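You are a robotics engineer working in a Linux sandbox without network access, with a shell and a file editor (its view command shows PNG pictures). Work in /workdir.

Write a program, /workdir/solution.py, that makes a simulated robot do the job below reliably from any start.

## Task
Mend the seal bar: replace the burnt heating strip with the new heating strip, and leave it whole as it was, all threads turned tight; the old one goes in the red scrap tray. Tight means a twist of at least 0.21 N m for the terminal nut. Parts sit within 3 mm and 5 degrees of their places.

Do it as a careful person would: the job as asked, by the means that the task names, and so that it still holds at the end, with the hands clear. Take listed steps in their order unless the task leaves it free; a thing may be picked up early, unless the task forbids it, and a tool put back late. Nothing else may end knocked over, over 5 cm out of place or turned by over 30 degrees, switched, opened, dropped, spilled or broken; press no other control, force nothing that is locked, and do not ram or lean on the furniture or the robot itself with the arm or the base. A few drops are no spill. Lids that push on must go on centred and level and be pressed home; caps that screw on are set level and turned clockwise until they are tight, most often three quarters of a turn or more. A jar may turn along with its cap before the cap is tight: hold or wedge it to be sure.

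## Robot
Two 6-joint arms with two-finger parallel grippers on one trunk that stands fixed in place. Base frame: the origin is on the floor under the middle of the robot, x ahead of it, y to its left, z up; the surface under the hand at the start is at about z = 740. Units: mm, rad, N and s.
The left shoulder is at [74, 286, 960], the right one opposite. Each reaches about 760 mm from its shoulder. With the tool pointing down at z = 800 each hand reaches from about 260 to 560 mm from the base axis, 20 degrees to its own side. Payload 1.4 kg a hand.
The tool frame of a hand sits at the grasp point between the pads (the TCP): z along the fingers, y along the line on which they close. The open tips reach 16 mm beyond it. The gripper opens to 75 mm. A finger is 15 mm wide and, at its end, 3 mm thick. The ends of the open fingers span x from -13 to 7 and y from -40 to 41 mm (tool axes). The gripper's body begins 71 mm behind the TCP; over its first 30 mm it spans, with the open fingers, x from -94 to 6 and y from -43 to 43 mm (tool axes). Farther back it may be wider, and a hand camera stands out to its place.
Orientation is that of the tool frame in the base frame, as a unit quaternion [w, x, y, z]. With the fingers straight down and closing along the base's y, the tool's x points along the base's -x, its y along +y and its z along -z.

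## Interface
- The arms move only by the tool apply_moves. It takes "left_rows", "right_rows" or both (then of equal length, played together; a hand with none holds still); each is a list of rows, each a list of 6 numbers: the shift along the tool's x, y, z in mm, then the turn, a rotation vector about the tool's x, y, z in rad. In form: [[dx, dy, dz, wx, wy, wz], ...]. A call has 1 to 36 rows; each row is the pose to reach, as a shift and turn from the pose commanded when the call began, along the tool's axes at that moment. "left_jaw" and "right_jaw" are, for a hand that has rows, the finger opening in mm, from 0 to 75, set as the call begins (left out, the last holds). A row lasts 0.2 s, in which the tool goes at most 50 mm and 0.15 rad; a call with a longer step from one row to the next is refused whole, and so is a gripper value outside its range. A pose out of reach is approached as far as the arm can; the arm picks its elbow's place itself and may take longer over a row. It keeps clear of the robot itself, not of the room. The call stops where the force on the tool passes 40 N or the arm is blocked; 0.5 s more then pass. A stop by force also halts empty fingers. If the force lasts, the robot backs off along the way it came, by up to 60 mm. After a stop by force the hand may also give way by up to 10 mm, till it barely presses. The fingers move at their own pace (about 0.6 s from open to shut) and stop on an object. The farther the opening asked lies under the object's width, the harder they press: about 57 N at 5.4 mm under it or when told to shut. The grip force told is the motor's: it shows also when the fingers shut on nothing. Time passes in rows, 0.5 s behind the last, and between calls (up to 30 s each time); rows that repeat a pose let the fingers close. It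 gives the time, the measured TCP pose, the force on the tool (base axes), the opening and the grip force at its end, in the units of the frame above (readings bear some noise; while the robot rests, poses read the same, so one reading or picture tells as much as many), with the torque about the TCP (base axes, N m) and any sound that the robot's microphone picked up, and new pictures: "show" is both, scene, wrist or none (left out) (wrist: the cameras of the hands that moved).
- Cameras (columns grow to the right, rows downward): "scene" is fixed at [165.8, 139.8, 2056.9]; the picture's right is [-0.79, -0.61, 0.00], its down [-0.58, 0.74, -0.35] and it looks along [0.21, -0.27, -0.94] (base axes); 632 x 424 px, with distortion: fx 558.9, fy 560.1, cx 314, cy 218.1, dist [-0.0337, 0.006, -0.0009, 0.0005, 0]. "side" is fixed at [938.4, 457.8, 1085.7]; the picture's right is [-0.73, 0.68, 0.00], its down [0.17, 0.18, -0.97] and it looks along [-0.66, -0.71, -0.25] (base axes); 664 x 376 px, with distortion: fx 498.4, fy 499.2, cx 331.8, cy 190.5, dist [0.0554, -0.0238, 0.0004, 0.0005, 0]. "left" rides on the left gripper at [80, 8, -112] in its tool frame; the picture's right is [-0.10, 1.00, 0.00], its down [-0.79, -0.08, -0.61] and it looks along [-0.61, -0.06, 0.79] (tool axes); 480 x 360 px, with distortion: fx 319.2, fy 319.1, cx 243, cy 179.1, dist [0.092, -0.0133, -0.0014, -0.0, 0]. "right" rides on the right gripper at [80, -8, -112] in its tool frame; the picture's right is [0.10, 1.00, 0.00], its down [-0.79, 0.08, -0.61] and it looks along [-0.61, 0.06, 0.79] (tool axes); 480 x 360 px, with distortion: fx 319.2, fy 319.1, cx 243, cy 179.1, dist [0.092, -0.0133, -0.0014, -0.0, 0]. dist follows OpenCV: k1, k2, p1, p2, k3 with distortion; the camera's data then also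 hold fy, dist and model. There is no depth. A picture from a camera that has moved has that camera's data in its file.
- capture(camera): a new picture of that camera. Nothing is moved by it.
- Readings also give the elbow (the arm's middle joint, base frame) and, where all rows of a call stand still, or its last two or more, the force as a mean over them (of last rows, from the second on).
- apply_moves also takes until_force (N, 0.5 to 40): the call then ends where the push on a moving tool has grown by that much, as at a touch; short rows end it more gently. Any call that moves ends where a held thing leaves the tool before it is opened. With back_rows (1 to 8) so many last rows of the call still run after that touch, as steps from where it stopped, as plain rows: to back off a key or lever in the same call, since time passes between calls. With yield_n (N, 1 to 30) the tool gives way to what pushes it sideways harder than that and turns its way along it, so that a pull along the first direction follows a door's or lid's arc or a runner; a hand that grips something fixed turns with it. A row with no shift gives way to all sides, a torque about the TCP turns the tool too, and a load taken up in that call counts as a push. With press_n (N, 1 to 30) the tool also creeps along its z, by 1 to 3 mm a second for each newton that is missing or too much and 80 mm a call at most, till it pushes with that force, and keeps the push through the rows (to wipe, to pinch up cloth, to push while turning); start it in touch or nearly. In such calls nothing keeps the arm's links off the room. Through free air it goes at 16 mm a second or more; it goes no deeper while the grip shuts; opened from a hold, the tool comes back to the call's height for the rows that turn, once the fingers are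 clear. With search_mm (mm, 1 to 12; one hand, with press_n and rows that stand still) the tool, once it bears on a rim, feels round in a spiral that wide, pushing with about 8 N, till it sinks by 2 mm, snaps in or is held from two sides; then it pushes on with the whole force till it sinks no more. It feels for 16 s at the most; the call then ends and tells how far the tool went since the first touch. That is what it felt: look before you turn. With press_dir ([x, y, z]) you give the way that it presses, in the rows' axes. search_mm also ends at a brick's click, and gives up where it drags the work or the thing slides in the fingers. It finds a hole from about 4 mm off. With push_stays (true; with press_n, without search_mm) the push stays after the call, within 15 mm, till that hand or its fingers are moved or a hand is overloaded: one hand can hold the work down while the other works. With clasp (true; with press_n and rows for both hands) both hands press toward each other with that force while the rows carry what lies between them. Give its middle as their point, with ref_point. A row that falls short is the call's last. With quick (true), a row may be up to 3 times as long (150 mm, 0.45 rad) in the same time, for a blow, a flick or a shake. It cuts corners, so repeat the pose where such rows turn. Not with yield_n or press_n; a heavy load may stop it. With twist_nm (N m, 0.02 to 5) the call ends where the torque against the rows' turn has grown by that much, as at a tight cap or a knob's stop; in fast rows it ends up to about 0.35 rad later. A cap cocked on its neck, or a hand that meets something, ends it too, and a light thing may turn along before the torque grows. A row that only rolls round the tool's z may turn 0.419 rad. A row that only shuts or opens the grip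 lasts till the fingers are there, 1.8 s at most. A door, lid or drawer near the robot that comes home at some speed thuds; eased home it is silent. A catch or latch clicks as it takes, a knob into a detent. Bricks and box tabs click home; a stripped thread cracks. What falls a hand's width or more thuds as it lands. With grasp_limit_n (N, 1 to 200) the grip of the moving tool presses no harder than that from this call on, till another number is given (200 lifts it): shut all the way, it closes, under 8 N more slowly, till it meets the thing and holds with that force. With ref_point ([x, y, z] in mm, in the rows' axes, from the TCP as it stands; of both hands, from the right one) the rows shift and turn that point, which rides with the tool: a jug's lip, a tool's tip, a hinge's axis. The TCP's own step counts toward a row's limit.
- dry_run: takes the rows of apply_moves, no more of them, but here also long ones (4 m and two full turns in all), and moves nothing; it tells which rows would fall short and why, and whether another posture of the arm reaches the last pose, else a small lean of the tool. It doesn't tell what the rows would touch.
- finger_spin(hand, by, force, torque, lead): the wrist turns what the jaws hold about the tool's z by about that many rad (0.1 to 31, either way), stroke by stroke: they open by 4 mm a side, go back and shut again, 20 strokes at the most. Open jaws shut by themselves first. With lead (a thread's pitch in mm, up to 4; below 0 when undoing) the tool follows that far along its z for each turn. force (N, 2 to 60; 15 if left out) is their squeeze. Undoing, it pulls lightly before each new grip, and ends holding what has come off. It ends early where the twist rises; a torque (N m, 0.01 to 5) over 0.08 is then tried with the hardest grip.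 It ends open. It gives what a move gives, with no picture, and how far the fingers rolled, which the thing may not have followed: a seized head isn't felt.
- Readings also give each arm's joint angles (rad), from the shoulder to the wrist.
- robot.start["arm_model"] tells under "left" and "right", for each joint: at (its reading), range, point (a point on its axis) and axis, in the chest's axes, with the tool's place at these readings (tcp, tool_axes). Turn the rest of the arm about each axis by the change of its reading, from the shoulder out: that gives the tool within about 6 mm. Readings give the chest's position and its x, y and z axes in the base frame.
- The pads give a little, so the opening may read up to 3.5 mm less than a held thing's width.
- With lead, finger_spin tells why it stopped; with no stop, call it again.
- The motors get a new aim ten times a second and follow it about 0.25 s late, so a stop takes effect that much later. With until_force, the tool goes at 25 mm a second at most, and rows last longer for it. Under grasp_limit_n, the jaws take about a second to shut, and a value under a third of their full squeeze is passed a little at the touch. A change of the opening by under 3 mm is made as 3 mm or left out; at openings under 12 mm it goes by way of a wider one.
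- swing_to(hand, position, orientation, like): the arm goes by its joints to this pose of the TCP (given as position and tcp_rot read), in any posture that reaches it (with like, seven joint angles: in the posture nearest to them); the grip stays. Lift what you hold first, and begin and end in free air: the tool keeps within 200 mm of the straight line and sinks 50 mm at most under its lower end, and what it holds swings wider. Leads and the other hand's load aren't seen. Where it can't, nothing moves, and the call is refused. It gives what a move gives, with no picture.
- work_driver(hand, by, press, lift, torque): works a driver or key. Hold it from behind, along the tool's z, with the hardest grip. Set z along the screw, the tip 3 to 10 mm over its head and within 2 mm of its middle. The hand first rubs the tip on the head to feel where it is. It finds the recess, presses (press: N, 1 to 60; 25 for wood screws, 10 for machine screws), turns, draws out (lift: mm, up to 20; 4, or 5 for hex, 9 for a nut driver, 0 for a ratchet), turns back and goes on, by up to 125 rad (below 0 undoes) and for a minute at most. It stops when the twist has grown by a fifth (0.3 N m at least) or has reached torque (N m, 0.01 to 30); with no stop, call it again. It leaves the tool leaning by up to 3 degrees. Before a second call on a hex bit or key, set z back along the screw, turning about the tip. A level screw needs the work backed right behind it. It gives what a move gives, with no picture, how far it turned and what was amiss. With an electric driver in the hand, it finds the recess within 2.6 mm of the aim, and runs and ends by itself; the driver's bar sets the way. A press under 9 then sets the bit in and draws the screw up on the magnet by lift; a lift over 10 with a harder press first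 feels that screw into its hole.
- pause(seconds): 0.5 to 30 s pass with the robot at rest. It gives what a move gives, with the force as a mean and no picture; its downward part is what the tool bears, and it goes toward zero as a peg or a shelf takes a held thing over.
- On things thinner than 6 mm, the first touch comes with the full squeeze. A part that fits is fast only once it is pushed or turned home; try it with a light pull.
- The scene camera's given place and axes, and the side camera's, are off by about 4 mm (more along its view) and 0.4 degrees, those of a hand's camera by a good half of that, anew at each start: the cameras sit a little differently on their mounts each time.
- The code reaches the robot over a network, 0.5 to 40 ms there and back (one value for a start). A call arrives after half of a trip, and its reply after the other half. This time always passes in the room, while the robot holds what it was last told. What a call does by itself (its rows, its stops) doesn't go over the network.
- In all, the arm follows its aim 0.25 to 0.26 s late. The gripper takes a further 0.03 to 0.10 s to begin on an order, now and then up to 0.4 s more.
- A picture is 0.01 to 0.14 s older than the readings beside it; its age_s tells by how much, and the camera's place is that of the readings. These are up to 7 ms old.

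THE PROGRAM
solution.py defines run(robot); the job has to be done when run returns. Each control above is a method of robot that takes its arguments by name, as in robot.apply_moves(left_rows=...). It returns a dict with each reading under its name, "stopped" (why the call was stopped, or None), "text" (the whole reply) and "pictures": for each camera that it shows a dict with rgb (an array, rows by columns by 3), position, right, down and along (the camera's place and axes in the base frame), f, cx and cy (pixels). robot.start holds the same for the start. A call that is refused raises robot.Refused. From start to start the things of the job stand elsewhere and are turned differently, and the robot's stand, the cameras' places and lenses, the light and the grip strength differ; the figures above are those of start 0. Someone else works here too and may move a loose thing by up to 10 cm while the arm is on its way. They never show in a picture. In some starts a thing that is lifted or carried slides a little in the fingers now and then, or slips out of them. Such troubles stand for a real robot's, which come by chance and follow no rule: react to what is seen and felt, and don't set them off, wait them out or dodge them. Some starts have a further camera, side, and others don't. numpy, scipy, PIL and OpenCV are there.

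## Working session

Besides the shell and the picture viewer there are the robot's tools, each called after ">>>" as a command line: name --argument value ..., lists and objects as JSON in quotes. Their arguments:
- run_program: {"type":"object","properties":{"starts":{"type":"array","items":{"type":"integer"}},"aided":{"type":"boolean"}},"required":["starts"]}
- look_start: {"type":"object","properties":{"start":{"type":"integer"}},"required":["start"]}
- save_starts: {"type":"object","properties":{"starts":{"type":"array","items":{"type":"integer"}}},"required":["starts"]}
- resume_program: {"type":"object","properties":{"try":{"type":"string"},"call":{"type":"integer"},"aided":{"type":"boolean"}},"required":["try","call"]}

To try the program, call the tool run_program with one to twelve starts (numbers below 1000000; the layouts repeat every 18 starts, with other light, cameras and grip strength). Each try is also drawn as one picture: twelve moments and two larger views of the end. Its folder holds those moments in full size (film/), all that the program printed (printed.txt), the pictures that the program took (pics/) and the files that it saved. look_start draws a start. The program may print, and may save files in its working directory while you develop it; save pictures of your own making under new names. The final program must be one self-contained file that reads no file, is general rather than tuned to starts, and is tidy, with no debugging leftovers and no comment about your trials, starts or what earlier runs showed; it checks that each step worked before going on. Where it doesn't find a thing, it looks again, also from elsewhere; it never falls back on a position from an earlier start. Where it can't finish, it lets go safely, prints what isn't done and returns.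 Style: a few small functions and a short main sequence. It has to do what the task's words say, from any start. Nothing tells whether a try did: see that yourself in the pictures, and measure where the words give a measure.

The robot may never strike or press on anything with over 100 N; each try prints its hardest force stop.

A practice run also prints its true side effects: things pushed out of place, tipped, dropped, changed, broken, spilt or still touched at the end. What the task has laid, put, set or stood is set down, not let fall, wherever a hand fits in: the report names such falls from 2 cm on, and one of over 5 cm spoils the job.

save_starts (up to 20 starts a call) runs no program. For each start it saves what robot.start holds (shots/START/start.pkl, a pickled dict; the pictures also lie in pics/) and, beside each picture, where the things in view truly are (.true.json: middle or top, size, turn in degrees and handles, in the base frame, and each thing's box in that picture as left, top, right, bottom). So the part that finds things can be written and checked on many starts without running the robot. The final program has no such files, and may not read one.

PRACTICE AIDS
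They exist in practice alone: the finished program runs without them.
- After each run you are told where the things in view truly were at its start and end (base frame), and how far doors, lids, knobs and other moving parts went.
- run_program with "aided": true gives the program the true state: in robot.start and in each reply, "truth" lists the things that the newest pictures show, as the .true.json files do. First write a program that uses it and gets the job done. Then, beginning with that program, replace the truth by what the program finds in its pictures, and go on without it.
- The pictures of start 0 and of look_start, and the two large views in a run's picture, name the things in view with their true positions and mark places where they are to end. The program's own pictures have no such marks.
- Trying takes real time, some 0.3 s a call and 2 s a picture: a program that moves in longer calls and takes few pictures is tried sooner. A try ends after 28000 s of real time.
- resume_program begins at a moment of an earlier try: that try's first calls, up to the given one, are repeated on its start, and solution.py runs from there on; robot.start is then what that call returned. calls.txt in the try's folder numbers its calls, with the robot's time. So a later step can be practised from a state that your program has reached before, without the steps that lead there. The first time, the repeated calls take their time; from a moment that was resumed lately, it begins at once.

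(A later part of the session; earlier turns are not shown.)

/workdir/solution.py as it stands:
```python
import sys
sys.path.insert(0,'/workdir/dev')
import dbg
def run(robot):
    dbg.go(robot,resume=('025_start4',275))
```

```bash
cd /workdir/dev && sed -n 420,800p main.py
```

```text
        self.aim = self.read(start)
        self.mount = inv(self.where()) @ View(start["pictures"][side]).place

    def chain(self, q):
        """The tool's pose as read at the joint angles q, and its Jacobian."""
        T, axes, points = np.eye(4), [], []
        for axis, point, R in zip(self.axes, self.points, Rotation.from_rotvec(self.axes * (q - self.zero)[:, None]).as_matrix()):
            axes.append(T[:3, :3] @ axis)
            points.append(carry(T, point))
            T = T @ pose(point - R @ point, R)
        T = T @ self.tool
        return T, np.c_[np.cross(axes, T[:3, 3] - np.array(points)), axes].T

    def solve(self, goal, q, rounds=30):
        """Joint angles near q at which the tool is read at the goal, and by how much they miss it."""
        scale = np.array([1, 1, 1, 200, 200, 200.0])
        for _ in range(rounds):
            T, J = self.chain(q)
            miss, J = gap(goal, T) * scale, J * scale[:, None]
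            if norm(miss) < 0.02:
                break
            step = np.linalg.solve(J.T @ J + 9 * np.eye(6), J.T @ miss)
            q = np.clip(q + step * min(1, 0.5 / np.abs(step).max()), *self.limits.T)
            q[2] = max(q[2], 0.3)
        return q, norm(miss)

    def bearing(self, p):
        return np.arctan2(p[1] - self.points[0, 1], p[0] - self.points[0, 0])

    def strain(self, T, heights):
        """How badly a pose of the tool suits the arm: stretched, twisted, near the robot or near other things."""
        corners = carry(T, [(97, 0, -111), (6, 50, -70), (6, -50, -70), (-94, 35, -56), (-94, -35, -56)])
        bearing = self.bearing(T[:3, 3])
        backwards = (flat(yaw=-bearing) @ T)[1, 1] < -0.3
        far = norm(carry(T, (0, 0, -200))[:2] - self.points[0, :2]) > 540
        if backwards or far or T[0, 3] < BEAM[0] + 15 or (corners[:, ::2] < BEAM).all(1).any():
            return np.inf
        q, miss = self.solve(T, np.array([bearing * self.axes[0, 2], 0.6, 1.4, 1.0, np.pi / 2, 0]), 12)
        if miss > 0.5 or (np.abs(q[:, None] - self.limits) < 0.17).any():
            return np.inf
        cramped = any(p[2] < heights[cell_of(p)] + 5 for p in corners)
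        return 6 * max(0, 1.2 - q[2]) ** 2 + 0.15 * q[5] ** 2 + (max(0, 260 - T[0, 3]) / 70) ** 2 + 3 * cramped

    def read(self, reply):
        """Takes in the readings of a reply and gives the angles of the motors."""
        def get(name):
            return np.array(reply[f"{self.side}_{name}"], float)
        T = pose(get("position"), Rotation.from_quat(np.roll(get("tcp_rot"), -1)).as_matrix())
        motors = self.solve(T, get("joint angles")[self.JOINTS])[0]
        self.link = np.clip(self.link, motors[0] - self.PLAY, motors[0] + self.PLAY)
        self.q, self.opening, self.twist = np.r_[self.link, motors[1:]], float(get("opening")), get("moment")[2]
        self.place_load()
        return motors

    def state(self, q):
        T, J = self.chain(q)
        return q[None], np.array([self.moves]), np.c_[J, levered(T[:3, 3] - [400, 0, TABLE])][None]

    def where(self):
        return nudge(self.chain(self.q)[0], self.errors.mean(self.state(self.q)))

    def place_load(self):
        if self.load:
            self.load.place = self.where() @ self.hold

    def holds(self):
        return self.load is not None and -4 < self.opening - self.load.width < 4

    def unload(self, place):
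        """Notes that the load now rests at the place, and gives it."""
        part, self.load = self.load, None
        part.place, part.lay = place, None
        return part

    def holding(self, place, z=0.0, spot=(0, 0), rise=0.0, sway=0.0):
        """The pose of the tool that has the load z over a place and at a spot along that place's axes. The far end of a
        long load is higher by `rise` and to the side by `sway`."""
        tail = self.load.tail
        turn = np.array([0, -rise, sway]) / (2 * tail or np.inf)
        return place @ pose((spot[0] - tail, spot[1], z), turn) @ flat(tail) @ inv(self.hold)

    def hand(self):
        T = self.where()
        return [Part("finger", FINGERS[s], T @ flat(y=s * self.opening / 2)) for s in ENDS] + [Part("palm", PALM, T)]

    def track(self, goals, pace):
        """The joint angles along a way through the goals that curves round the shoulder."""
        T, q, path, shoulder = self.where(), self.q, [], self.points[0]
        for goal in goals:
            a, b, v = self.bearing(T[:3, 3]), self.bearing(goal[:3, 3]), gap(goal, T)
            start, end = inv(flat(*shoulder, a)) @ T, inv(flat(*shoulder, b)) @ goal
            count = int(max(norm(v[:3]) / pace, norm(v[3:]) / 0.14)) + 1
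            for k in np.arange(1, count + 1) / count:
                point = flat(*shoulder, a + (b - a) * k) @ nudge(start, gap(end, start) * k)
                for _ in range(2):
                    q, miss = self.solve(nudge(point, -self.errors.mean(self.state(q))), q)
                if miss > 25:
                    raise Mishap(f"the {self.side} arm cannot reach its goal")
                path.append(q)
            T = goal
        return path

    def led(self, path):
        """Adds to each joint the lead that its friction asks for."""
        reach = norm(self.where()[:2, 3] - self.points[0, :2])
        slack = np.array([6.5, 3 + 0.025 * reach, 7, 5, 5.7, 5.3]) * 1e-3
        lead, aims = np.clip(self.aim - self.bias - self.q, -slack, slack), []
        for before, q in zip([self.q] + path, path):
            lead = np.clip(lead + (q - before) / 0.0015 * slack, -slack, slack)
            aims.append(q + lead + self.bias)
        return aims

    def split(self, a, b):
        v = gap(self.chain(a)[0], self.chain(b)[0])
        if norm(v[:3]) < 48 and norm(v[3:]) < 0.148:
            return [b]
        return self.split(a, (a + b) / 2) + self.split((a + b) / 2, b)

    def send(self, aims, **options):
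        """Plays the aims of the joints as rows. Gives why they were stopped, if they were."""
        steps = [q for a, b in zip([self.aim] + aims, aims) for q in self.split(a, b)]
        for first in range(0, len(steps), 36):
            back, batch = inv(self.chain(self.aim)[0]), steps[first:first + 36]
            rows = [gap(back @ self.chain(q)[0], np.eye(4)).round(7).tolist() for q in batch]
            reply = self.robot.apply_moves(**{f"{self.side}_rows": rows}, **options)
            for q in [] if reply["stopped"] else batch:
                self.link = np.clip(self.link, q[0] - 2 * self.PLAY, q[0] + 2 * self.PLAY)
            self.moves += 1
            motors = self.read(reply)
            self.aim = motors if reply["stopped"] else batch[-1]
            if reply["stopped"]:
                return reply["stopped"]
        return None

    def move(self, *goals, pace=35.0, jaw=None, twist=None):
        """Sets the fingers, if asked to, and then passes through the goals. Only a given twist may cut that short."""
        path, options = self.track(goals, pace), {}
        if jaw is not None:
            options[f"{self.side}_jaw"] = float(jaw)
        if twist:
            options["twist_nm"] = twist
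        stopped = self.send([self.aim] * (jaw is not None) + self.led(path), **options)
        if stopped and not twist:
            raise Mishap(stopped)
        return path

    def goto(self, *goals, **options):
        """A move through free air, from which the arm also learns how it sags."""
        before = self.q
        target = self.move(*goals, **options)[-1]
        self.bias += 0.2 * np.clip(target - self.q, -0.006, 0.006) * (np.abs(self.q - before) > 0.004)

    def rise(self, pace=20.0):
        """Straight up, till the fingertips or what they hold can pass over everything on the bench."""
        lowest = self.load.place[2, 3] if self.load else self.where()[2, 3] - 15
        if lowest < TABLE + CARRY - 5:
            self.move(up(self.where(), TABLE + CARRY - lowest), pace=pace)

    def folded(self, bearing):
        return flat(*self.points[0, :2], 0, bearing) @ pinch((190, 0, TABLE + 250))

    def tuck(self, aside=0.0):
        """Folds the arm up near its shoulder, out of the way of the other arm and of the scene camera."""
        self.rise()
        bearing = self.waiting - aside * np.sign(self.points[0, 1])
        self.goto(self.folded(self.bearing(self.where()[:3, 3])), self.folded(bearing), pace=45)
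        self.aside = aside

    def picture(self):
        view = View(self.robot.capture(camera=self.side)["pictures"][self.side], self.where() @ self.mount)
        if not self.errors.errors:
            T, hand = self.where(), self.hand()
            motion, share, _ = fit(view, hand[:2], hand[2:], pose(view.place[:3, 3], T[:3, :3]), leeway(2.5, 2.5, 2.5, 0, 0, 0))
            if share > 0.35:
                self.mount = inv(motion @ T) @ view.place
                view.place = T @ self.mount
        return view

    def sight(self, view, movers, others, doubt, tries=600, least=SEEN):
        """Fits standing parts to a picture of this hand's camera and shares the misfit out between the arm's error and
        the parts' place. Gives the motion that corrects that place, or None if the picture does not show them."""
        T, place, state = self.where(), movers[0].place, self.state(self.q)
        lever = levered(T[:3, 3] - place[:3, 3])
        theirs = lever @ doubt @ lever.T
        mine = 2 * self.errors.doubt(state) + leeway(0.4, 0.4, 0.4, 0.15, 0.15, 0.15)
        motion, share, info = fit(view, movers, others + self.hand(), pose(T[:3, 3]), mine + theirs, tries)
        if share < least:
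            return None
        noise = inv(info + inv(leeway(50, 50, 50, 10, 10, 10))) + leeway(0.15, 0.15, 0.15, 0.05, 0.05, 0.05)
        self.errors.learn(state, gap(inv(motion) @ T, self.chain(self.q)[0]), noise + theirs)
        self.place_load()
        view.place = self.where() @ self.mount
        free = np.diag(doubt) > np.diag(leeway(0.2, 0.2, 0.2, 0.01, 0.01, 0.01))
        return nudge(place, gap(self.where() @ inv(T) @ motion @ place, place) * free) @ inv(place)

    def sight_load(self, view, others):
        """Finds how the load sits in the fingers; it may have slid. The pitch of a long load does not show."""
        T, others = self.where(), others + self.hand()
        if not self.holds():
            raise Mishap(f"the {self.load.name} has left the fingers")
        self.load.place = T @ self.gripped
        doubts = leeway(1, 0.4, 0.5, 0.4, 0.4, 0.4), leeway(3, 0.4, 5, 0.5, 0.5 if self.load.tail else 5, 0.5)
        firm, slid = (fit(view, [self.load], others, T @ flat(z=12), doubt, 1000) for doubt in doubts)
        motion, share, _ = slid if slid[1] > firm[1] + 0.15 else firm
        if share > SEEN:
            self.hold = inv(T) @ motion @ self.load.place
            self.gripped = self.hold if motion is slid[0] else self.gripped
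        self.place_load()


# ---------------------------------------------------------------- the bench

class Bench:
    """What is on the bench, and what the arms can do with it."""

    def __init__(self, robot):
        self.robot, self.arms = robot, [Arm(robot, "left", 0.0), Arm(robot, "right", -1.45)]
        self.jig, self.bar = Part("jig", JIG), Part("seal bar", BAR)
        self.tray, self.rest = Part("scrap tray", TRAY), Part("strip rest", REST)
        self.new = Part("new strip", NEW_STRIP, width=14, grips=[((-134, 0, -4), 0)],
                        seat=flat(z=36), rims=(STUD_TOP, SHANK), tail=STUD)
        self.old = Part("burnt strip", OLD_STRIP, width=14, grips=[((x, 0, -3), 0) for x in (-40, 40, 100)],
                        seat=flat(z=36), tail=STUD)
        self.cover = Part("cover", COVER, width=22, grips=[((-120, 0, 4), 0)], seat=flat(z=27), rims=[40], tail=144)
        self.clamps = [Part("end clamp", CLAMP, turns=1, width=26, grips=[((2, 0, 4), 0), ((2, 0, 4), np.pi)],
                            seat=flat(end * STUD, 0, 40, np.pi * (end > 0)), rims=(STUD_TOP, SHANK)) for end in ENDS]
        self.nuts = [Part("terminal nut", NUT, turns=12, width=28, grips=[((0, 0, 6.5), 0)],
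                          seat=flat(end * STUD, 0, SHANK), rims=[STUD_TOP]) for end in ENDS]
        self.mounted = [self.bar, self.old, self.cover, *self.clamps, *self.nuts]
        self.parts, self.strange = [], np.zeros(MAP.shape[:2])

    def but(self, *parts):
        return [part for part in self.parts if part not in parts]

    def heights(self):
        """For each cell of the map, the top of the highest thing within 30 mm; unknown things count as tall."""
        top = TABLE + 100.0 * self.strange
        for part in self.parts:
            for solid in part.solids:
                corners, inside = carry(part.place, solid.corners), np.zeros(top.shape, np.uint8)
                cv2.fillConvexPoly(inside, cv2.convexHull(np.int32([cell_of(c)[::-1] for c in corners])), 1)
                top = np.maximum(top, inside * corners[:, 2].max())
        return cv2.dilate(top, cv2.getStructuringElement(cv2.MORPH_ELLIPSE, (2 * int(30 / CELL) + 1,) * 2))

    # ------------------------------------------------------------ looking

    def overviews(self):
        """Pictures of the whole bench by the scene camera: with the idle arms tucked away, and with them elsewhere."""
        for aside in (0.0, 0.7, 0.0):
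            for arm in self.arms:
                if not arm.load and arm.aside != aside:
                    arm.tuck(aside)
            yield View(self.robot.capture(camera="scene")["pictures"]["scene"])

    def find(self, movers, near=None, view=None, least=0.55):
        """Finds parts anywhere on the bench, or within reach of a place, and gives the picture that showed them."""
        allowed = MAP[..., 0] > 0 if near is None else norm(MAP - near[:2, 3], axis=2) < 150
        for twin in self.but(*movers):
            allowed &= (twin.name != movers[0].name) | (norm(MAP - twin.place[:2, 3], axis=2) > 20)
        for view in chain([view] if view else [], self.overviews()):
            worth, motion = search(view, movers, self.but(*movers), allowed)
            if worth > least:
                for part in movers:
                    part.place = motion @ part.place
                self.parts = self.but(*movers) + movers
                return view
        raise Mishap(f"the {movers[0].name} is not to be seen")

    def survey(self):
        for part in self.mounted:
            part.place = up(part.seat, TABLE)
        self.jig.place, self.tray.place, self.rest.place, self.new.place = (flat(z=TABLE + z) for z in (0, 0, 0, 14))
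        view = self.find([self.jig, *self.mounted])
        view = self.find([self.tray], view=view)
        view = self.find([self.new], view=view)
        view = self.find([self.rest], self.new.place, view)
        tones = cv2.medianBlur(np.float32(np.nan_to_num(view.from_above(TABLE), nan=-9)), 3)
        green = (np.abs(tones - tones.mean(2, keepdims=True)).max(2) < 0.07) & (np.abs(tones.mean(2) + 0.1) < 0.5)
        self.strange = cv2.morphologyEx(np.uint8(~green & (self.heights() == TABLE)), cv2.MORPH_OPEN, np.ones((3, 3)))

    def look(self, arm, target=None, doubt=None):
        """Takes a picture by the hand, and by it corrects the arm, the bar, the target and the load. Tells whether the
        bar was seen clearly."""
        view, mounted = arm.picture(), [part for part in self.mounted if part is not target]
        tries = 600 if arm.errors.errors else 4000
        clear = arm.sight(view, [self.jig, *mounted], self.but(self.jig, *mounted), loose(0, 0), tries, CLEAR) is not None
        if not arm.errors.errors:
            raise Mishap(f"the {arm.side} hand does not see the jig")
        motion = arm.sight(view, mounted, self.but(*mounted), loose(0.5, 0.15), 0, CLEAR) if clear else None
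        for part in self.mounted if motion is not None else []:
            part.place = motion @ part.place
        if target:
            motion = arm.sight(view, [target], self.but(target), self.doubt(target) if doubt is None else doubt)
            target.lost = motion is None
            if target.lost:
                raise Mishap(f"the {target.name} is not seen at its place")
            target.place = motion @ target.place
        if arm.load:
            arm.sight_load(view, self.but(arm.load))
        return clear

    def peer(self, arm, part, p, doubt):
        """Looks at the point p of a part from some way off."""
        heights = self.heights()
        views = [pinch(p, arm.bearing(p) + h, lean) @ flat(30, 0, -100) for h in (-0.6, 0, 0.6) for lean in LEANS[:4]]
        arm.rise()
        arm.goto(min(views, key=lambda T: arm.strain(T, heights)), jaw=45)
        self.look(arm, part, doubt)

    def doubt(self, part):
        if part in self.mounted and part in self.nuts:
            return leeway(0.5, 0.5, 2, 0, 0, 0)
        return loose(1.5 if part in self.mounted else 4, 8 if part in self.clamps else 0 if part in self.nuts else 0.7)

    def use(self, arm, p):
        """Clears the way for an arm to work at p. The first time, it learns its errors by looking at the jig."""
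        self.withdraw(arm)
        arm.rise()
        if arm.aside is not None:
            arm.goto(arm.folded(np.clip(arm.bearing(p) * arm.axes[0, 2], 0, 1) * arm.axes[0, 2]), pace=45, jaw=45)
        arm.aside = None
        if not arm.errors.errors:
            ends = [carry(self.bar.place, (x, 0, 30)) for x in (-130, 130)]
            for lean in LEANS[1:4]:
                end = min(ends, key=lambda e: abs(norm(e[:2] - arm.points[0, :2]) - 430))
                arm.goto(pinch(end, arm.bearing(end), lean) @ flat(z=-130))
                with suppress(Mishap):
                    return self.look(arm)

    # ------------------------------------------------------------ taking and putting

    def plan(self, part, support, places):
        """The arm, the grip and the one of the places on the support with which the part is moved most easily."""
        heights, best = self.heights(), (np.inf,)
        ways = sorted(((norm((support.place @ p - part.place)[:2, 3]) / 1000, p) for p in places), key=lambda w: w[0])
        for lean, arm, (point, heading) in product(LEANS, self.arms, part.grips):
            grip = pinch(point, heading, lean)
            cost, turn = min(((arm.strain(part.place @ t @ grip, heights), t) for t in part.turns), key=lambda c: c[0])
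            cost += lean ** 2 + 0.1 * (arm.aside is not None)
            for way, place in ways:
                if cost + way >= best[0]:
                    break
                total = cost + way + arm.strain(support.place @ place @ grip, heights)
                best = min(best, (total, arm, grip, turn, place), key=lambda b: b[0])
        if best[0] == np.inf:
            raise Mishap(f"neither arm can move the {part.name}")
        return best[1:]

    def approach(self, arm, part, grip):
        """Brings the open fingers round the part, looking on the way."""
        self.use(arm, part.place[:3, 3])
        high = up(part.place @ grip @ flat(z=-40), 20)
        arm.goto(up(high, max(0, TABLE + CARRY + 15 - high[2, 3])), jaw=part.width + 16)
        self.look(arm, part)
        arm.goto(up(part.place @ grip, 18), pace=20)
        self.look(arm, part)
        arm.goto(part.place @ grip, pace=6)

    def take(self, arm, part, grip):
        self.approach(arm, part, grip)
        arm.move(jaw=0)
        if not -4 < arm.opening - part.width < 2:
            raise Mishap(f"the fingers missed the {part.name}")
        offset = gap(inv(arm.where()) @ part.place @ grip, np.eye(4)) * [1, 0, 1, 0, 1, 0]
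        arm.hold = arm.gripped = nudge(np.eye(4), offset) @ inv(grip)
        arm.load, part.lay = part, part.place
        self.mounted = [other for other in self.mounted if other is not part]
        arm.rise(pace=7)
        self.look(arm)

    def let_go(self, arm, part):
        """Opens the fingers and looks whether the part stays at its place."""
        arm.move(arm.where())
        arm.move(up(arm.where(), 25), pace=10, jaw=part.width + 16)
        self.look(arm, part)

    def put(self, arm, support, place):
        """Sets the load down at a place on the support. What has to end under the beam is slid there, tail first."""
        def over(height, slid=1.0):
            goal = support.place @ place
            way = max(0, BEAM[0] + 15 - carry(goal, (-arm.load.tail, 0, 0))[0]) / max(goal[0, 0], 0.5)
```

```bash
cd /workdir/dev && sed -n 800,1200p main.py
```

```text
            way = max(0, BEAM[0] + 15 - carry(goal, (-arm.load.tail, 0, 0))[0]) / max(goal[0, 0], 0.5)
            return arm.holding(goal, height, (way * (1 - slid), 0), 25 * (way > 0 and height > 10))

        arm.goto(over(TABLE + CARRY - (support.place @ place)[2, 3], 0))
        if support is self.tray:
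            self.find([self.tray], self.tray.place, least=0.4)
            arm.goto(over(CARRY - 5, 0), over(16, 0), over(16), pace=15)
        else:
            arm.goto(over(30), pace=20)
        self.look(arm, self.rest if support is self.rest else None)
        arm.move(over(10), over(-4), pace=5)
        self.let_go(arm, arm.unload(support.place @ place))

    def offset(self, part, seat):
        """Where a part, or the tail of a long one, is from a seat on the bar."""
        return carry(inv(self.bar.place @ seat) @ part.place, (-part.tail, 0, 0)) + (part.tail, 0, 0)

    def sink(self, arm, seat, at, rim, middle):
        """Taps round a spot till the load sinks below a rim, and gives the spot where it did."""
        for last, spot in zip([TAPS[0], *TAPS] + middle, TAPS + middle):
            arm.move(at(rim + 3.5, last), at(rim + 3.5, spot), at(rim - 6.5, spot), pace=4)
            if self.offset(arm.load, seat)[2] < rim - 3.7:
                return spot
        raise Mishap(f"the {arm.load.name} does not go on")

    def thread(self, arm, seat):
        """Lowers the load over a stud, or the cover over the strip, down to its seat. A long part goes tail first, as
        the camera shows that end; its far end sways as it sinks, till it catches."""
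        part, floor = arm.load, NUT_TURNS * (arm.load in self.nuts)
        top = part.rims[0] + 8

        def at(height, spot=(0, 0), far=None, sway=0.0):
            return arm.holding(self.bar.place @ seat, height, spot, max(top - height, 8) if far is None else far - height, sway)

        arm.goto(at(CARRY + 5 - seat[2, 3]))
        self.look(arm)
        arm.goto(at(top + 8 * (part is self.cover)), pace=12)
        if not self.look(arm):
            raise Mishap("the bar is not seen clearly")
        spot = -0.8 * (inv(self.bar.place @ seat) @ arm.where())[:2, 0]    # a load looks a little farther off than it is
        for rim in part.rims:
            spot = self.sink(arm, seat, at, rim, spot)
        if part.tail:
            arm.move(*[at(2 + (rim - 8) * 0.8 ** k, spot + (np.sin(1.3 * k), 0), top * (1 - k / 32),
                          5 * np.sin(0.8 * k) * np.sin(0.1 * k) ** 0.5) for k in range(32)])
            arm.move(at(-1.5, spot, far=-1), pace=5)
        else:
            arm.move(at(floor - 4, spot - (2.5 * (part in self.clamps), 0)), pace=3)    # keep a clamp off the cover's end
        self.look(arm)
        if (np.abs(self.offset(part, seat) - (0, 0, floor)) > (4.5, 4, 3.5)).any():
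            raise Mishap(f"the {part.name} does not go down")
        self.mounted.append(arm.unload(up(self.bar.place @ seat, floor)))
        if part is self.cover:
            self.centre(arm, seat)
        self.let_go(arm, part)
        if part.tail:
            self.check_far_end(arm, part)

    def centre(self, arm, seat):
        """Slides the cover along the bar till it leaves room for both clamps."""
        for _ in range(4):
            self.look(arm, self.cover)
            miss, before = self.offset(self.cover, seat)[0], arm.where()
            if abs(miss) < 0.8:
                break
            arm.move(pose(-miss * self.cover.place[:3, 0]) @ before)
            self.cover.place = flat(*gap(arm.where(), before)[:2]) @ self.cover.place

    def check_far_end(self, arm, part):
        level, R = part.place, part.place[:3, :3]
        lever = levered(R[:, 0] * part.tail) @ block_diag(R, R)
        self.peer(arm, part, carry(level, (part.tail - 10, 0, 0)), lever @ leeway(0.5, 0.5, 0.1, 0, 3, 1) @ lever.T)
        if 2 * part.tail * part.place[2, 0] > 9:
            raise Mishap(f"the far end of the {part.name} is not down")
        part.place = level

    def transfer(self, part, support, places):
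        """Moves a part to one of the places on the support."""
        arm, grip, turn, place = self.plan(part, support, places)
        part.place = part.place @ turn
        if support is not self.bar:
            part.refuge = support, place
        elif part not in self.mounted:
            part.refuge = self.jig, inv(self.jig.place) @ part.place
        self.take(arm, part, grip)
        if support is self.bar:
            self.thread(arm, place)
        else:
            self.put(arm, support, place)

    def lies_on(self, part, support):
        return (np.abs((inv(support.place) @ part.place)[:2, 3]) < (30 if part.tail else 205, 40)).all()

    def park(self, part):
        """Lays a small part on a free patch of the bench."""
        if self.lies_on(part, self.jig):
            free = distance_transform_edt(self.heights() == TABLE)[::10, ::10] * CELL > 14
            spots = [flat(*p, TABLE, yaw) for p in MAP[::10, ::10][free] for yaw in np.arange(8) * np.pi / 4]
            self.transfer(part, self.jig, [inv(self.jig.place) @ spot for spot in spots])

    def park_cover(self):
        """Lays the cover on the strip rest, on the side that the new strip leaves free."""
        if self.lies_on(self.cover, self.jig):
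            side = -np.sign((inv(self.rest.place) @ self.new.place)[1, 3])
            self.transfer(self.cover, self.rest, [flat(0, 25 * side, 14) @ turn for turn in self.cover.turns])

    def scrap(self):
        if not self.lies_on(self.old, self.tray):
            self.transfer(self.old, self.tray, [flat(z=5) @ turn for turn in self.old.turns])

    def refit(self, part):
        self.transfer(part, self.bar, [part.seat @ turn for turn in part.turns])

    # ------------------------------------------------------------ the nuts

    def face(self, nut, way):
        """Brings the hand that can turn the nut farthest round it. Gives the arm and the grips of one stroke, which
        runs anticlockwise for the way 1 and clockwise for -1."""
        heights, options = self.heights(), []
        nut.place = pose(nut.place[:3, 3])
        for arm, lean in product(self.arms, LEANS):
            grips = [pinch(nut.grips[0][0], arm.bearing(nut.place[:3, 3]) + way * h, lean) for h in np.linspace(-1.2, 1.2, 19)]
            strains = np.array([arm.strain(nut.place @ grip, heights) for grip in grips])
            runs = label(strains < 2.2)[0]
            for run in range(1, runs.max() + 1):
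                steps = np.flatnonzero(runs == run)
                options.append((len(steps) / 8 - strains[steps].mean() - lean ** 2, arm, grips[steps[0]:steps[-1] + 1]))
        _, arm, grips = max(options, key=lambda o: o[0], default=(0, None, []))
        if len(grips) < 4:
            raise Mishap("neither arm can turn the nut")
        self.use(arm, nut.place[:3, 3])
        for grip in grips[-1], grips[len(grips) // 2]:
            arm.goto(up(nut.place @ grip, 38), jaw=nut.width + 16)
            self.look(arm, nut)
        self.approach(arm, nut, grips[0])
        return arm, grips

    def stroke(self, arm, nut, grips, push=0.0, **options):
        """Shuts the fingers on the nut and turns it through the grips. Gives by how many turns."""
        before = arm.where()
        arm.move(*[up(nut.place @ grip, -push) for grip in grips[1:]], jaw=0, **options)
        if not -4 < arm.opening - nut.width < 2:
            raise Mishap("the fingers missed the nut")
        turns = gap(arm.where(), before)[5] / (2 * np.pi)
        nut.place = up(nut.place, turns)
        nut.place[2, 3] = np.clip(nut.place[2, 3], TABLE + nut.seat[2, 3], TABLE + nut.seat[2, 3] + NUT_TURNS)
        return abs(turns)

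    def swing_back(self, arm, nut, grips):
        """Opens the fingers and takes them back to the first grip, high enough to miss the clamp."""
        lifts = np.minimum(5, np.minimum(2.5 * np.arange(len(grips)), 1.5 * np.arange(len(grips))[::-1]))
        arm.move(*[up(nut.place @ grip, lift) for grip, lift in zip(grips[::-1], lifts)], jaw=nut.width + 12)

    def nut_height(self, arm, nut):
        """Lets go of the nut and sees how far it stands over its seat."""
        arm.move(up(arm.where(), 22), pace=10, jaw=nut.width + 16)
        self.look(arm, nut)
        return nut.place[2, 3] - TABLE - nut.seat[2, 3]

    def unscrew(self, nut):
        arm, grips = self.face(nut, 1)
        turns = self.stroke(arm, nut, grips, -0.3)
        while turns < NUT_TURNS + 0.5:
            self.swing_back(arm, nut, grips)
            turns += self.stroke(arm, nut, grips, -0.3)
        if self.nut_height(arm, nut) < NUT_TURNS - 2:
            raise Mishap("the nut has not come up")

    def tighten(self, nut):
        arm, grips = self.face(nut, -1)
        turns = 0.0
        while turns < NUT_TURNS + 3:
            turns += self.stroke(arm, nut, grips, 2.0 if turns < 1.5 else 0.5, twist=0.2)
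            T = arm.where()
            while arm.twist < TIGHT + 0.08 and gap(T, nut.place @ grips[-1])[5] > 0.04:
                T = pose(nut.place[:3, 3]) @ flat(yaw=-0.06) @ pose(-nut.place[:3, 3]) @ T
                arm.move(T)
            if arm.twist >= TIGHT:
                break
            self.swing_back(arm, nut, grips)
        tight = arm.twist >= TIGHT
        arm.move(arm.where())
        if self.nut_height(arm, nut) > 2 or not tight:
            raise Mishap("the nut has not come tight")

    # ------------------------------------------------------------ mishaps

    def withdraw(self, but=None):
        for arm in self.arms:
            if arm is not but and arm.aside != 0:
                arm.tuck()

    def free_hands(self):
        """Sets down what a hand still holds, and opens the fingers."""
        for arm in self.arms:
            if arm.holds():
                arm.rise()
                self.put(arm, *arm.load.refuge)
            elif arm.aside is None:
                if arm.load:
                    arm.load.lost, arm.load = True, None
                arm.move(jaw=45)

    def ground(self, part):
        """The height of the highest thing under a part."""
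        points = np.concatenate([carry(part.place, solid.edges[:, 0]) for solid in part.solids])
        over = part.place[:3, 3] + (0, 0, 5000)
        depth = cast(pose(over, (np.pi, 0, 0)), self.but(part), (points - over)[:, :2] * (1, -1) / 5000)[0]
        return max(TABLE, over[2] - np.percentile(depth, 3))

    def relocate(self, part):
        """Finds a part that has dropped or was moved. If it shows nowhere else, it is where it last lay."""
        near, part.place, part.lost = part.place, part.place if part.lay is None else part.lay, False
        last = part.place
        with suppress(Mishap):
            for _ in range(2):
                self.find([part], near)
                if self.lies_on(part, self.jig) and norm(gap(part.place, last)[:3]) < 10:
                    part.place = last
                    break
                part.place = flat(*part.place[:2, 3], self.ground(part), np.arctan2(*part.place[1::-1, 0]))
        self.mounted = [other for other in self.mounted if other is not part] + [part] * int(self.lies_on(part, self.jig))

    def persist(self, step, *parts):
        """Does a step. After a mishap it frees the hands, finds what was lost and starts the step over."""
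        for attempt in range(ATTEMPTS):
            try:
                if attempt:
                    self.free_hands()
                    for part in [part for part in self.parts if part.lost]:
                        self.relocate(part)
                for arm in self.arms if attempt == 2 else []:
                    arm.rise()
                    arm.errors = Errors()
                return step(*parts)
            except Mishap as mishap:
                print(mishap)
        raise Mishap(f"giving up after {ATTEMPTS} attempts")


def steps_of(bench):
    return [
        ("find the parts", bench.survey),
        *[step for nut in bench.nuts for step in (("unscrew a nut", bench.unscrew, nut), ("lay it aside", bench.park, nut))],
        *[("take off a clamp", bench.park, clamp) for clamp in bench.clamps],
        ("take off the cover", bench.park_cover),
        ("scrap the burnt strip", bench.scrap),
        ("fit the new strip", bench.refit, bench.new),
        ("put the cover back", bench.refit, bench.cover),
        *[("put a clamp back", bench.refit, clamp) for clamp in bench.clamps],
        *[step for nut in bench.nuts for step in (("put a nut back", bench.refit, nut), ("tighten it", bench.tighten, nut))],
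    ]


def run(robot):
    bench = Bench(robot)
    steps = steps_of(bench)
    try:
        while steps:
            bench.persist(*steps[0][1:])
            steps.pop(0)
    except (Mishap, robot.Refused) as mishap:
        print(f"{mishap}; not done:", ", ".join(step[0] for step in steps))
    for finish in bench.free_hands, bench.withdraw:
        with suppress(Mishap, robot.Refused):
            finish()
```

```bash
cd /workdir/dev && cat dbg.py && cat show.sh sol.sh ed.py && ls /workdir /workdir/dev
```

```text
"dev wrapper: logging, overlays, checkpoints"
import sys,time,pickle,traceback
sys.path.insert(0,'/workdir/dev')
import main
from main import *
np.set_printoptions(suppress=True,precision=1,linewidth=220)
deg=np.radians
def overlay(view, movers, others=(), k=2, gain=0.7):
    o = Outline(view, list(movers), list(others))
    im = cv2.resize((255 * (view.rgb[..., ::-1] / 255) ** gain).astype(np.uint8), None, fx=k, fy=k, interpolation=cv2.INTER_CUBIC)
    if len(o.P):
        off, found = o.measure(2.5)
        for p, d, f in zip(view.pixels(o.xy), off, found):
            cv2.circle(im, tuple(np.round(((p + .5) * k - .5) * 8).astype(int)), 8, (255, 0, 0) if f > .4 and abs(d) < 1 else (0, 0, 255), -1, cv2.LINE_AA, 3)
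    return im
def six(v): return '(%.1f %.1f %.1f|%.1f %.1f %.1f)'%(*v[:3],*np.degrees(v[3:]))
def yaw_of(T): return np.degrees(np.arctan2(T[1,0],T[0,0]))
class Logged:
    def __init__(s, robot):
        s.robot, s.start, s.Refused, s.log, s.n = robot, robot.start, robot.Refused, [dict(call='start', r=robot.start,n=0)], 0
    def __getattr__(s, name):
        if name.startswith('__'): raise AttributeError(name)
        def f(**kw):
            r = getattr(s.robot, name)(**kw); s.n += 1
            s.log.append(dict(call=name, kw=kw, r=r, n=s.n))
            odd=[k for k in r if ' ' in k and not k.startswith(('left_','right_','chest','stops so far')) and 'joints allow' not in k]
            if r.get('stopped') or odd: say('  !!',s.n,r.get('stopped'),[(k,r[k]) for k in odd if k!=r.get('stopped')][:4])
            return r
        return f
    def __reduce__(s): return (type(None), ())
    def truths(s,*names):
        r=[l['r'] for l in s.log if 'truth' in l['r'] and l['r'].get('pictures')]
        return [(t['name'][:9],t.get('centre'),t.get('yaw'),t.get('tilt')) for t in r[-1]['truth'] if 'centre' in t and any(n in t['name'] for n in names)] if r else ''
OUT=None;R=None;last={};FITS=[]
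SOLIDS={'jig':'JIG','seal bar':'BAR','scrap tray':'TRAY','strip rest':'REST','new strip':'NEW_STRIP','burnt strip':'OLD_STRIP','cover':'COVER','end clamp':'CLAMP','terminal nut':'NUT','palm':'PALM'}
def slim(p): return (p.name+('' if p.name!='finger' else '+' if p.solids[0].corners[:,1].max()>1 else '-'),p.place.copy())
def fat(name,place): return Part(name,main.FINGERS[1 if name[-1]=='+' else -1] if name.startswith('finger') else getattr(main,SOLIDS[name]),place)
def records(run):
    log={l['n']:l['r'] for l in pickle.load(open(f'/workdir/runs/{run}/log.pkl','rb'))}
    for f in pickle.load(open(f'/workdir/runs/{run}/fits.pkl','rb')):
        r=log[f['n']]
        if not r.get('pictures'): continue
        f['view']=View(list(r['pictures'].values())[0],f['place']);f['truth']=r.get('truth');f['camera']=list(r['pictures'])[0]
        f['movers']=[fat(*p) for p in f['movers']];f['others']=[fat(*p) for p in f['others']];yield f
def say(*a):
    print(*a,file=OUT,flush=True)
def patch(cls,name):
    def deco(f):
        old=getattr(cls,name)
        setattr(cls,name,lambda *a,**k:f(old,*a,**k))
    return deco
@patch(main,'fit')
def _(old,view,movers,*a,**k):
    r=old(view,movers,*a,**k);last.setdefault('fits',[]).append((movers[0].name,r[1]))
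    FITS.append(dict(n=R.n if R else 0,place=view.place.copy(),movers=[slim(p) for p in movers],others=[slim(p) for p in a[0]],args=a[1:],kw=k,result=r));return r
@patch(main,'search')
def _(old,view,movers,*a):
    r=old(view,movers,*a);P=r[1]@movers[0].place;say('  search',movers[0].name,'%.2f'%r[0],P[:3,3],'%.1f'%yaw_of(P));return r
@patch(Arm,'sight')
def _(old,A,view,movers,others,doubt,*a):
    T=A.where();m=old(A,view,movers,others,doubt,*a);sh=last['fits'][-1][1];P=movers[0].place
    if sh: last['line']+=' | %s %.2f'%(movers[0].name[:9],sh)+('' if m is None else ' arm'+six(gap(A.where(),T)) if movers[0].name=='jig' else ' %.1f %.1f %.1f %.1f°'%(*gap(m@P,P)[:3],np.degrees(gap(m@P,P)[5]))+(' pitch %.1f'%np.degrees((m@P)[2,0]) if abs((m@P)[2,0])>1e-3 else ''))
    return m
@patch(Arm,'sight_load')
def _(old,A,view,others):
    F=flat(z=12);H=A.gripped
    try: old(A,view,others)
    finally: last['line']+=' | load %.2f %.2f '%tuple(f[1] for f in last['fits'][-2:])+six(gap(inv(F)@A.hold@inv(H)@F,np.eye(4)))
@patch(Arm,'picture')
def _(old,A):
    m=A.mount;last['view']=v=old(A)
    if not A.errors.errors: say('  fingers %.2f'%last['fits'][-1][1],six(gap(A.mount,m)))
    return v
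@patch(Bench,'look')
def _(old,B,A,*t):
    last['line']=''
    try: return old(B,A,*t)
    finally:
        if A.load:
            P=inv(B.bar.place)@A.load.place;e={'new strip':-158,'cover':-144}.get(A.load.name,0)
            if abs(P[1,3])<10: last['line']+=' at %s'%carry(P,(e,0,0))+(' far %s'%carry(P,(-e,0,0)) if e else '')
        say('  look',R.n,last['line']+'');cv2.imwrite(f'ov_{R.n:03d}.jpg',overlay(last['view'],B.parts,A.hand()))
@patch(Arm,'move')
def _(old,A,*g,**k):
    try: return old(A,*g,**k)
    finally:
        r=R.log[-1]['r']
        if VERBOSE and k.get('pace')!=4 and (k.get('pace',35)<8 or len(g)>2 or not g or VERBOSE>1) and A.side+'_opening' in r:
            say('    move',R.n,A.side[0],six(gap(A.where(),g[-1])) if g else '','F',np.array(r[A.side+'_ft_force']),'M %.2f jaw %.1f'%(A.twist,A.opening))
@patch(Bench,'plan')
def _(old,B,part,support,places):
    t=time.time();A,grip,turn,place=r=old(B,part,support,places);P=support.place@place
    say('  plan %.1fs'%(time.time()-t),A.side,'lean %.0f'%np.degrees(np.arccos(-grip[2,2])),'grip',grip[:3,3],'to',P[:3,3],'%.0f'%yaw_of(P));return r
@patch(Bench,'face')
def _(old,B,nut,way):
    A,g=r=old(B,nut,way);say('  face',A.side,'lean %.0f'%np.degrees(np.arccos(-g[0][2,2])),len(g));return r
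VERBOSE=1
def _mishap(self,*a):
    Exception.__init__(self,*a);say('  MISHAP',R.n,*a,'<'.join(f.name for f in traceback.extract_stack()[-2:-9:-1] if f.filename.endswith('main.py')))
Mishap.__init__=_mishap
@patch(Bench,'offset')
def _(old,B,part,seat):
    P=inv(B.bar.place@seat)@part.place;say('    at',old(B,part,seat),carry(P,(part.tail,0,0)) if part.tail else '');return old(B,part,seat)
@patch(Bench,'relocate')
def _(old,B,part):
    old(B,part);say('  relocated',part.name,part.place[:3,3],'%.0f'%yaw_of(part.place))
def go(robot,resume=None,until=None,extra=None):
    global OUT,R
    OUT=open('dbg.txt','w');R=robot=Logged(robot);first=0
    try:
        if resume:
            R.n=resume[1];first,B=pickle.load(open('/workdir/runs/%s/ck_%d.pkl'%resume,'rb'));B.robot=R;fresh=Bench.__new__(Bench)
            for A in B.arms:
                A.robot=R
                if 'tucked' in A.__dict__: A.aside=0 if A.__dict__.pop('tucked') else None
            F=Bench(type('X',(),dict(start=pickle.load(open('/workdir/shots/0/start.pkl','rb')))))
            def allparts(b): return [b.jig,b.bar,b.tray,b.rest,b.new,b.old,b.cover,*b.clamps,*b.nuts]
            for p,f in zip(allparts(B),allparts(F)): p.__dict__.update({k:v for k,v in f.__dict__.items() if k!='place' and (k not in ('lay','refuge','lost') or k not in p.__dict__)})
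            for o,f in [(B,F),*zip(B.arms,F.arms)]: o.__dict__.update({k:v for k,v in f.__dict__.items() if k not in o.__dict__})
        else: B=Bench(R)
        steps=steps_of(B)
        for k in range(first,until or len(steps)):
            name,step,*parts=steps[k];say('STEP',k,name,'n=%d t=%.0f'%(R.n,R.log[-1]['r'].get('t',0)))
            B.persist(step,*parts)
            say('  truth',R.truths('heating','cover','end clamp','terminal'))
            pickle.dump((k+1,B),open(f'ck_{R.n}.pkl','wb'))
        if extra: extra(B)
        else: B.withdraw()
        say('DONE')
    except Exception as e:
        say(traceback.format_exc());print('FAILED',repr(e))
    finally:
        pickle.dump(R.log,open('log.pkl','wb'));pickle.dump(FITS,open('fits.pkl','wb'))
#!/bin/bash
# compact view of a dbg.txt: drops the routine nut strokes
f=/workdir/runs/$1/dbg.txt
awk -v from=${2:-0} -v to=${3:-99} '/^STEP/{k=$2; nut=($0~/unscrew|tighten/); c=0} {if(k<from||k>to)next} /^    move/{if(nut){c++; buf[c%6]=$0; if(c<=3)print; next}} {if(nut&&c>3){for(i=(c-5>4?c-5:4);i<=c;i++)print buf[i%6]; c=0} print}' $f | cut -c1-${4:-250}
#!/bin/bash
cat > /workdir/solution.py <<X
import sys
sys.path.insert(0,'/workdir/dev')
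import dbg
def run(robot):
    dbg.go(robot$1)
X
date
"tiny editing helpers for main.py"
s=open('/workdir/dev/main.py').read()
def sub(old,new,count=1):
    global s
    assert s.count(old)>=1,old
    s=s.replace(old,new,count)
def between(a,b,new):
    global s
    i=s.index(a);j=s.index(b,i) if b else len(s)
    s=s[:i]+new+s[j:]
def save(): open('/workdir/dev/main.py','w').write(s)
/workdir:
dev
pics
runs
shots
solution.py
start0
view

/workdir/dev:
__pycache__
chain.py
core.py
dbg.py
ed.py
geo.json
geo.py
grid.py
job.py
kin.py
lib.py
main.py
main_v1.py
mont.py
old
ov.py
replay.py
show.sh
sol.sh
summ.py
t1.py
t10.py
t11.py
t12.py
t13.py
t14.py
t15.py
t16.py
t17.py
t18.py
t19.py
t2.py
t20.py
t21.py
t22.py
t23.py
t24.py
t3.py
t4.py
t5.py
t6.py
t7.py
t8.py
t9.py
vis.py
x1.py
zoom.py
```

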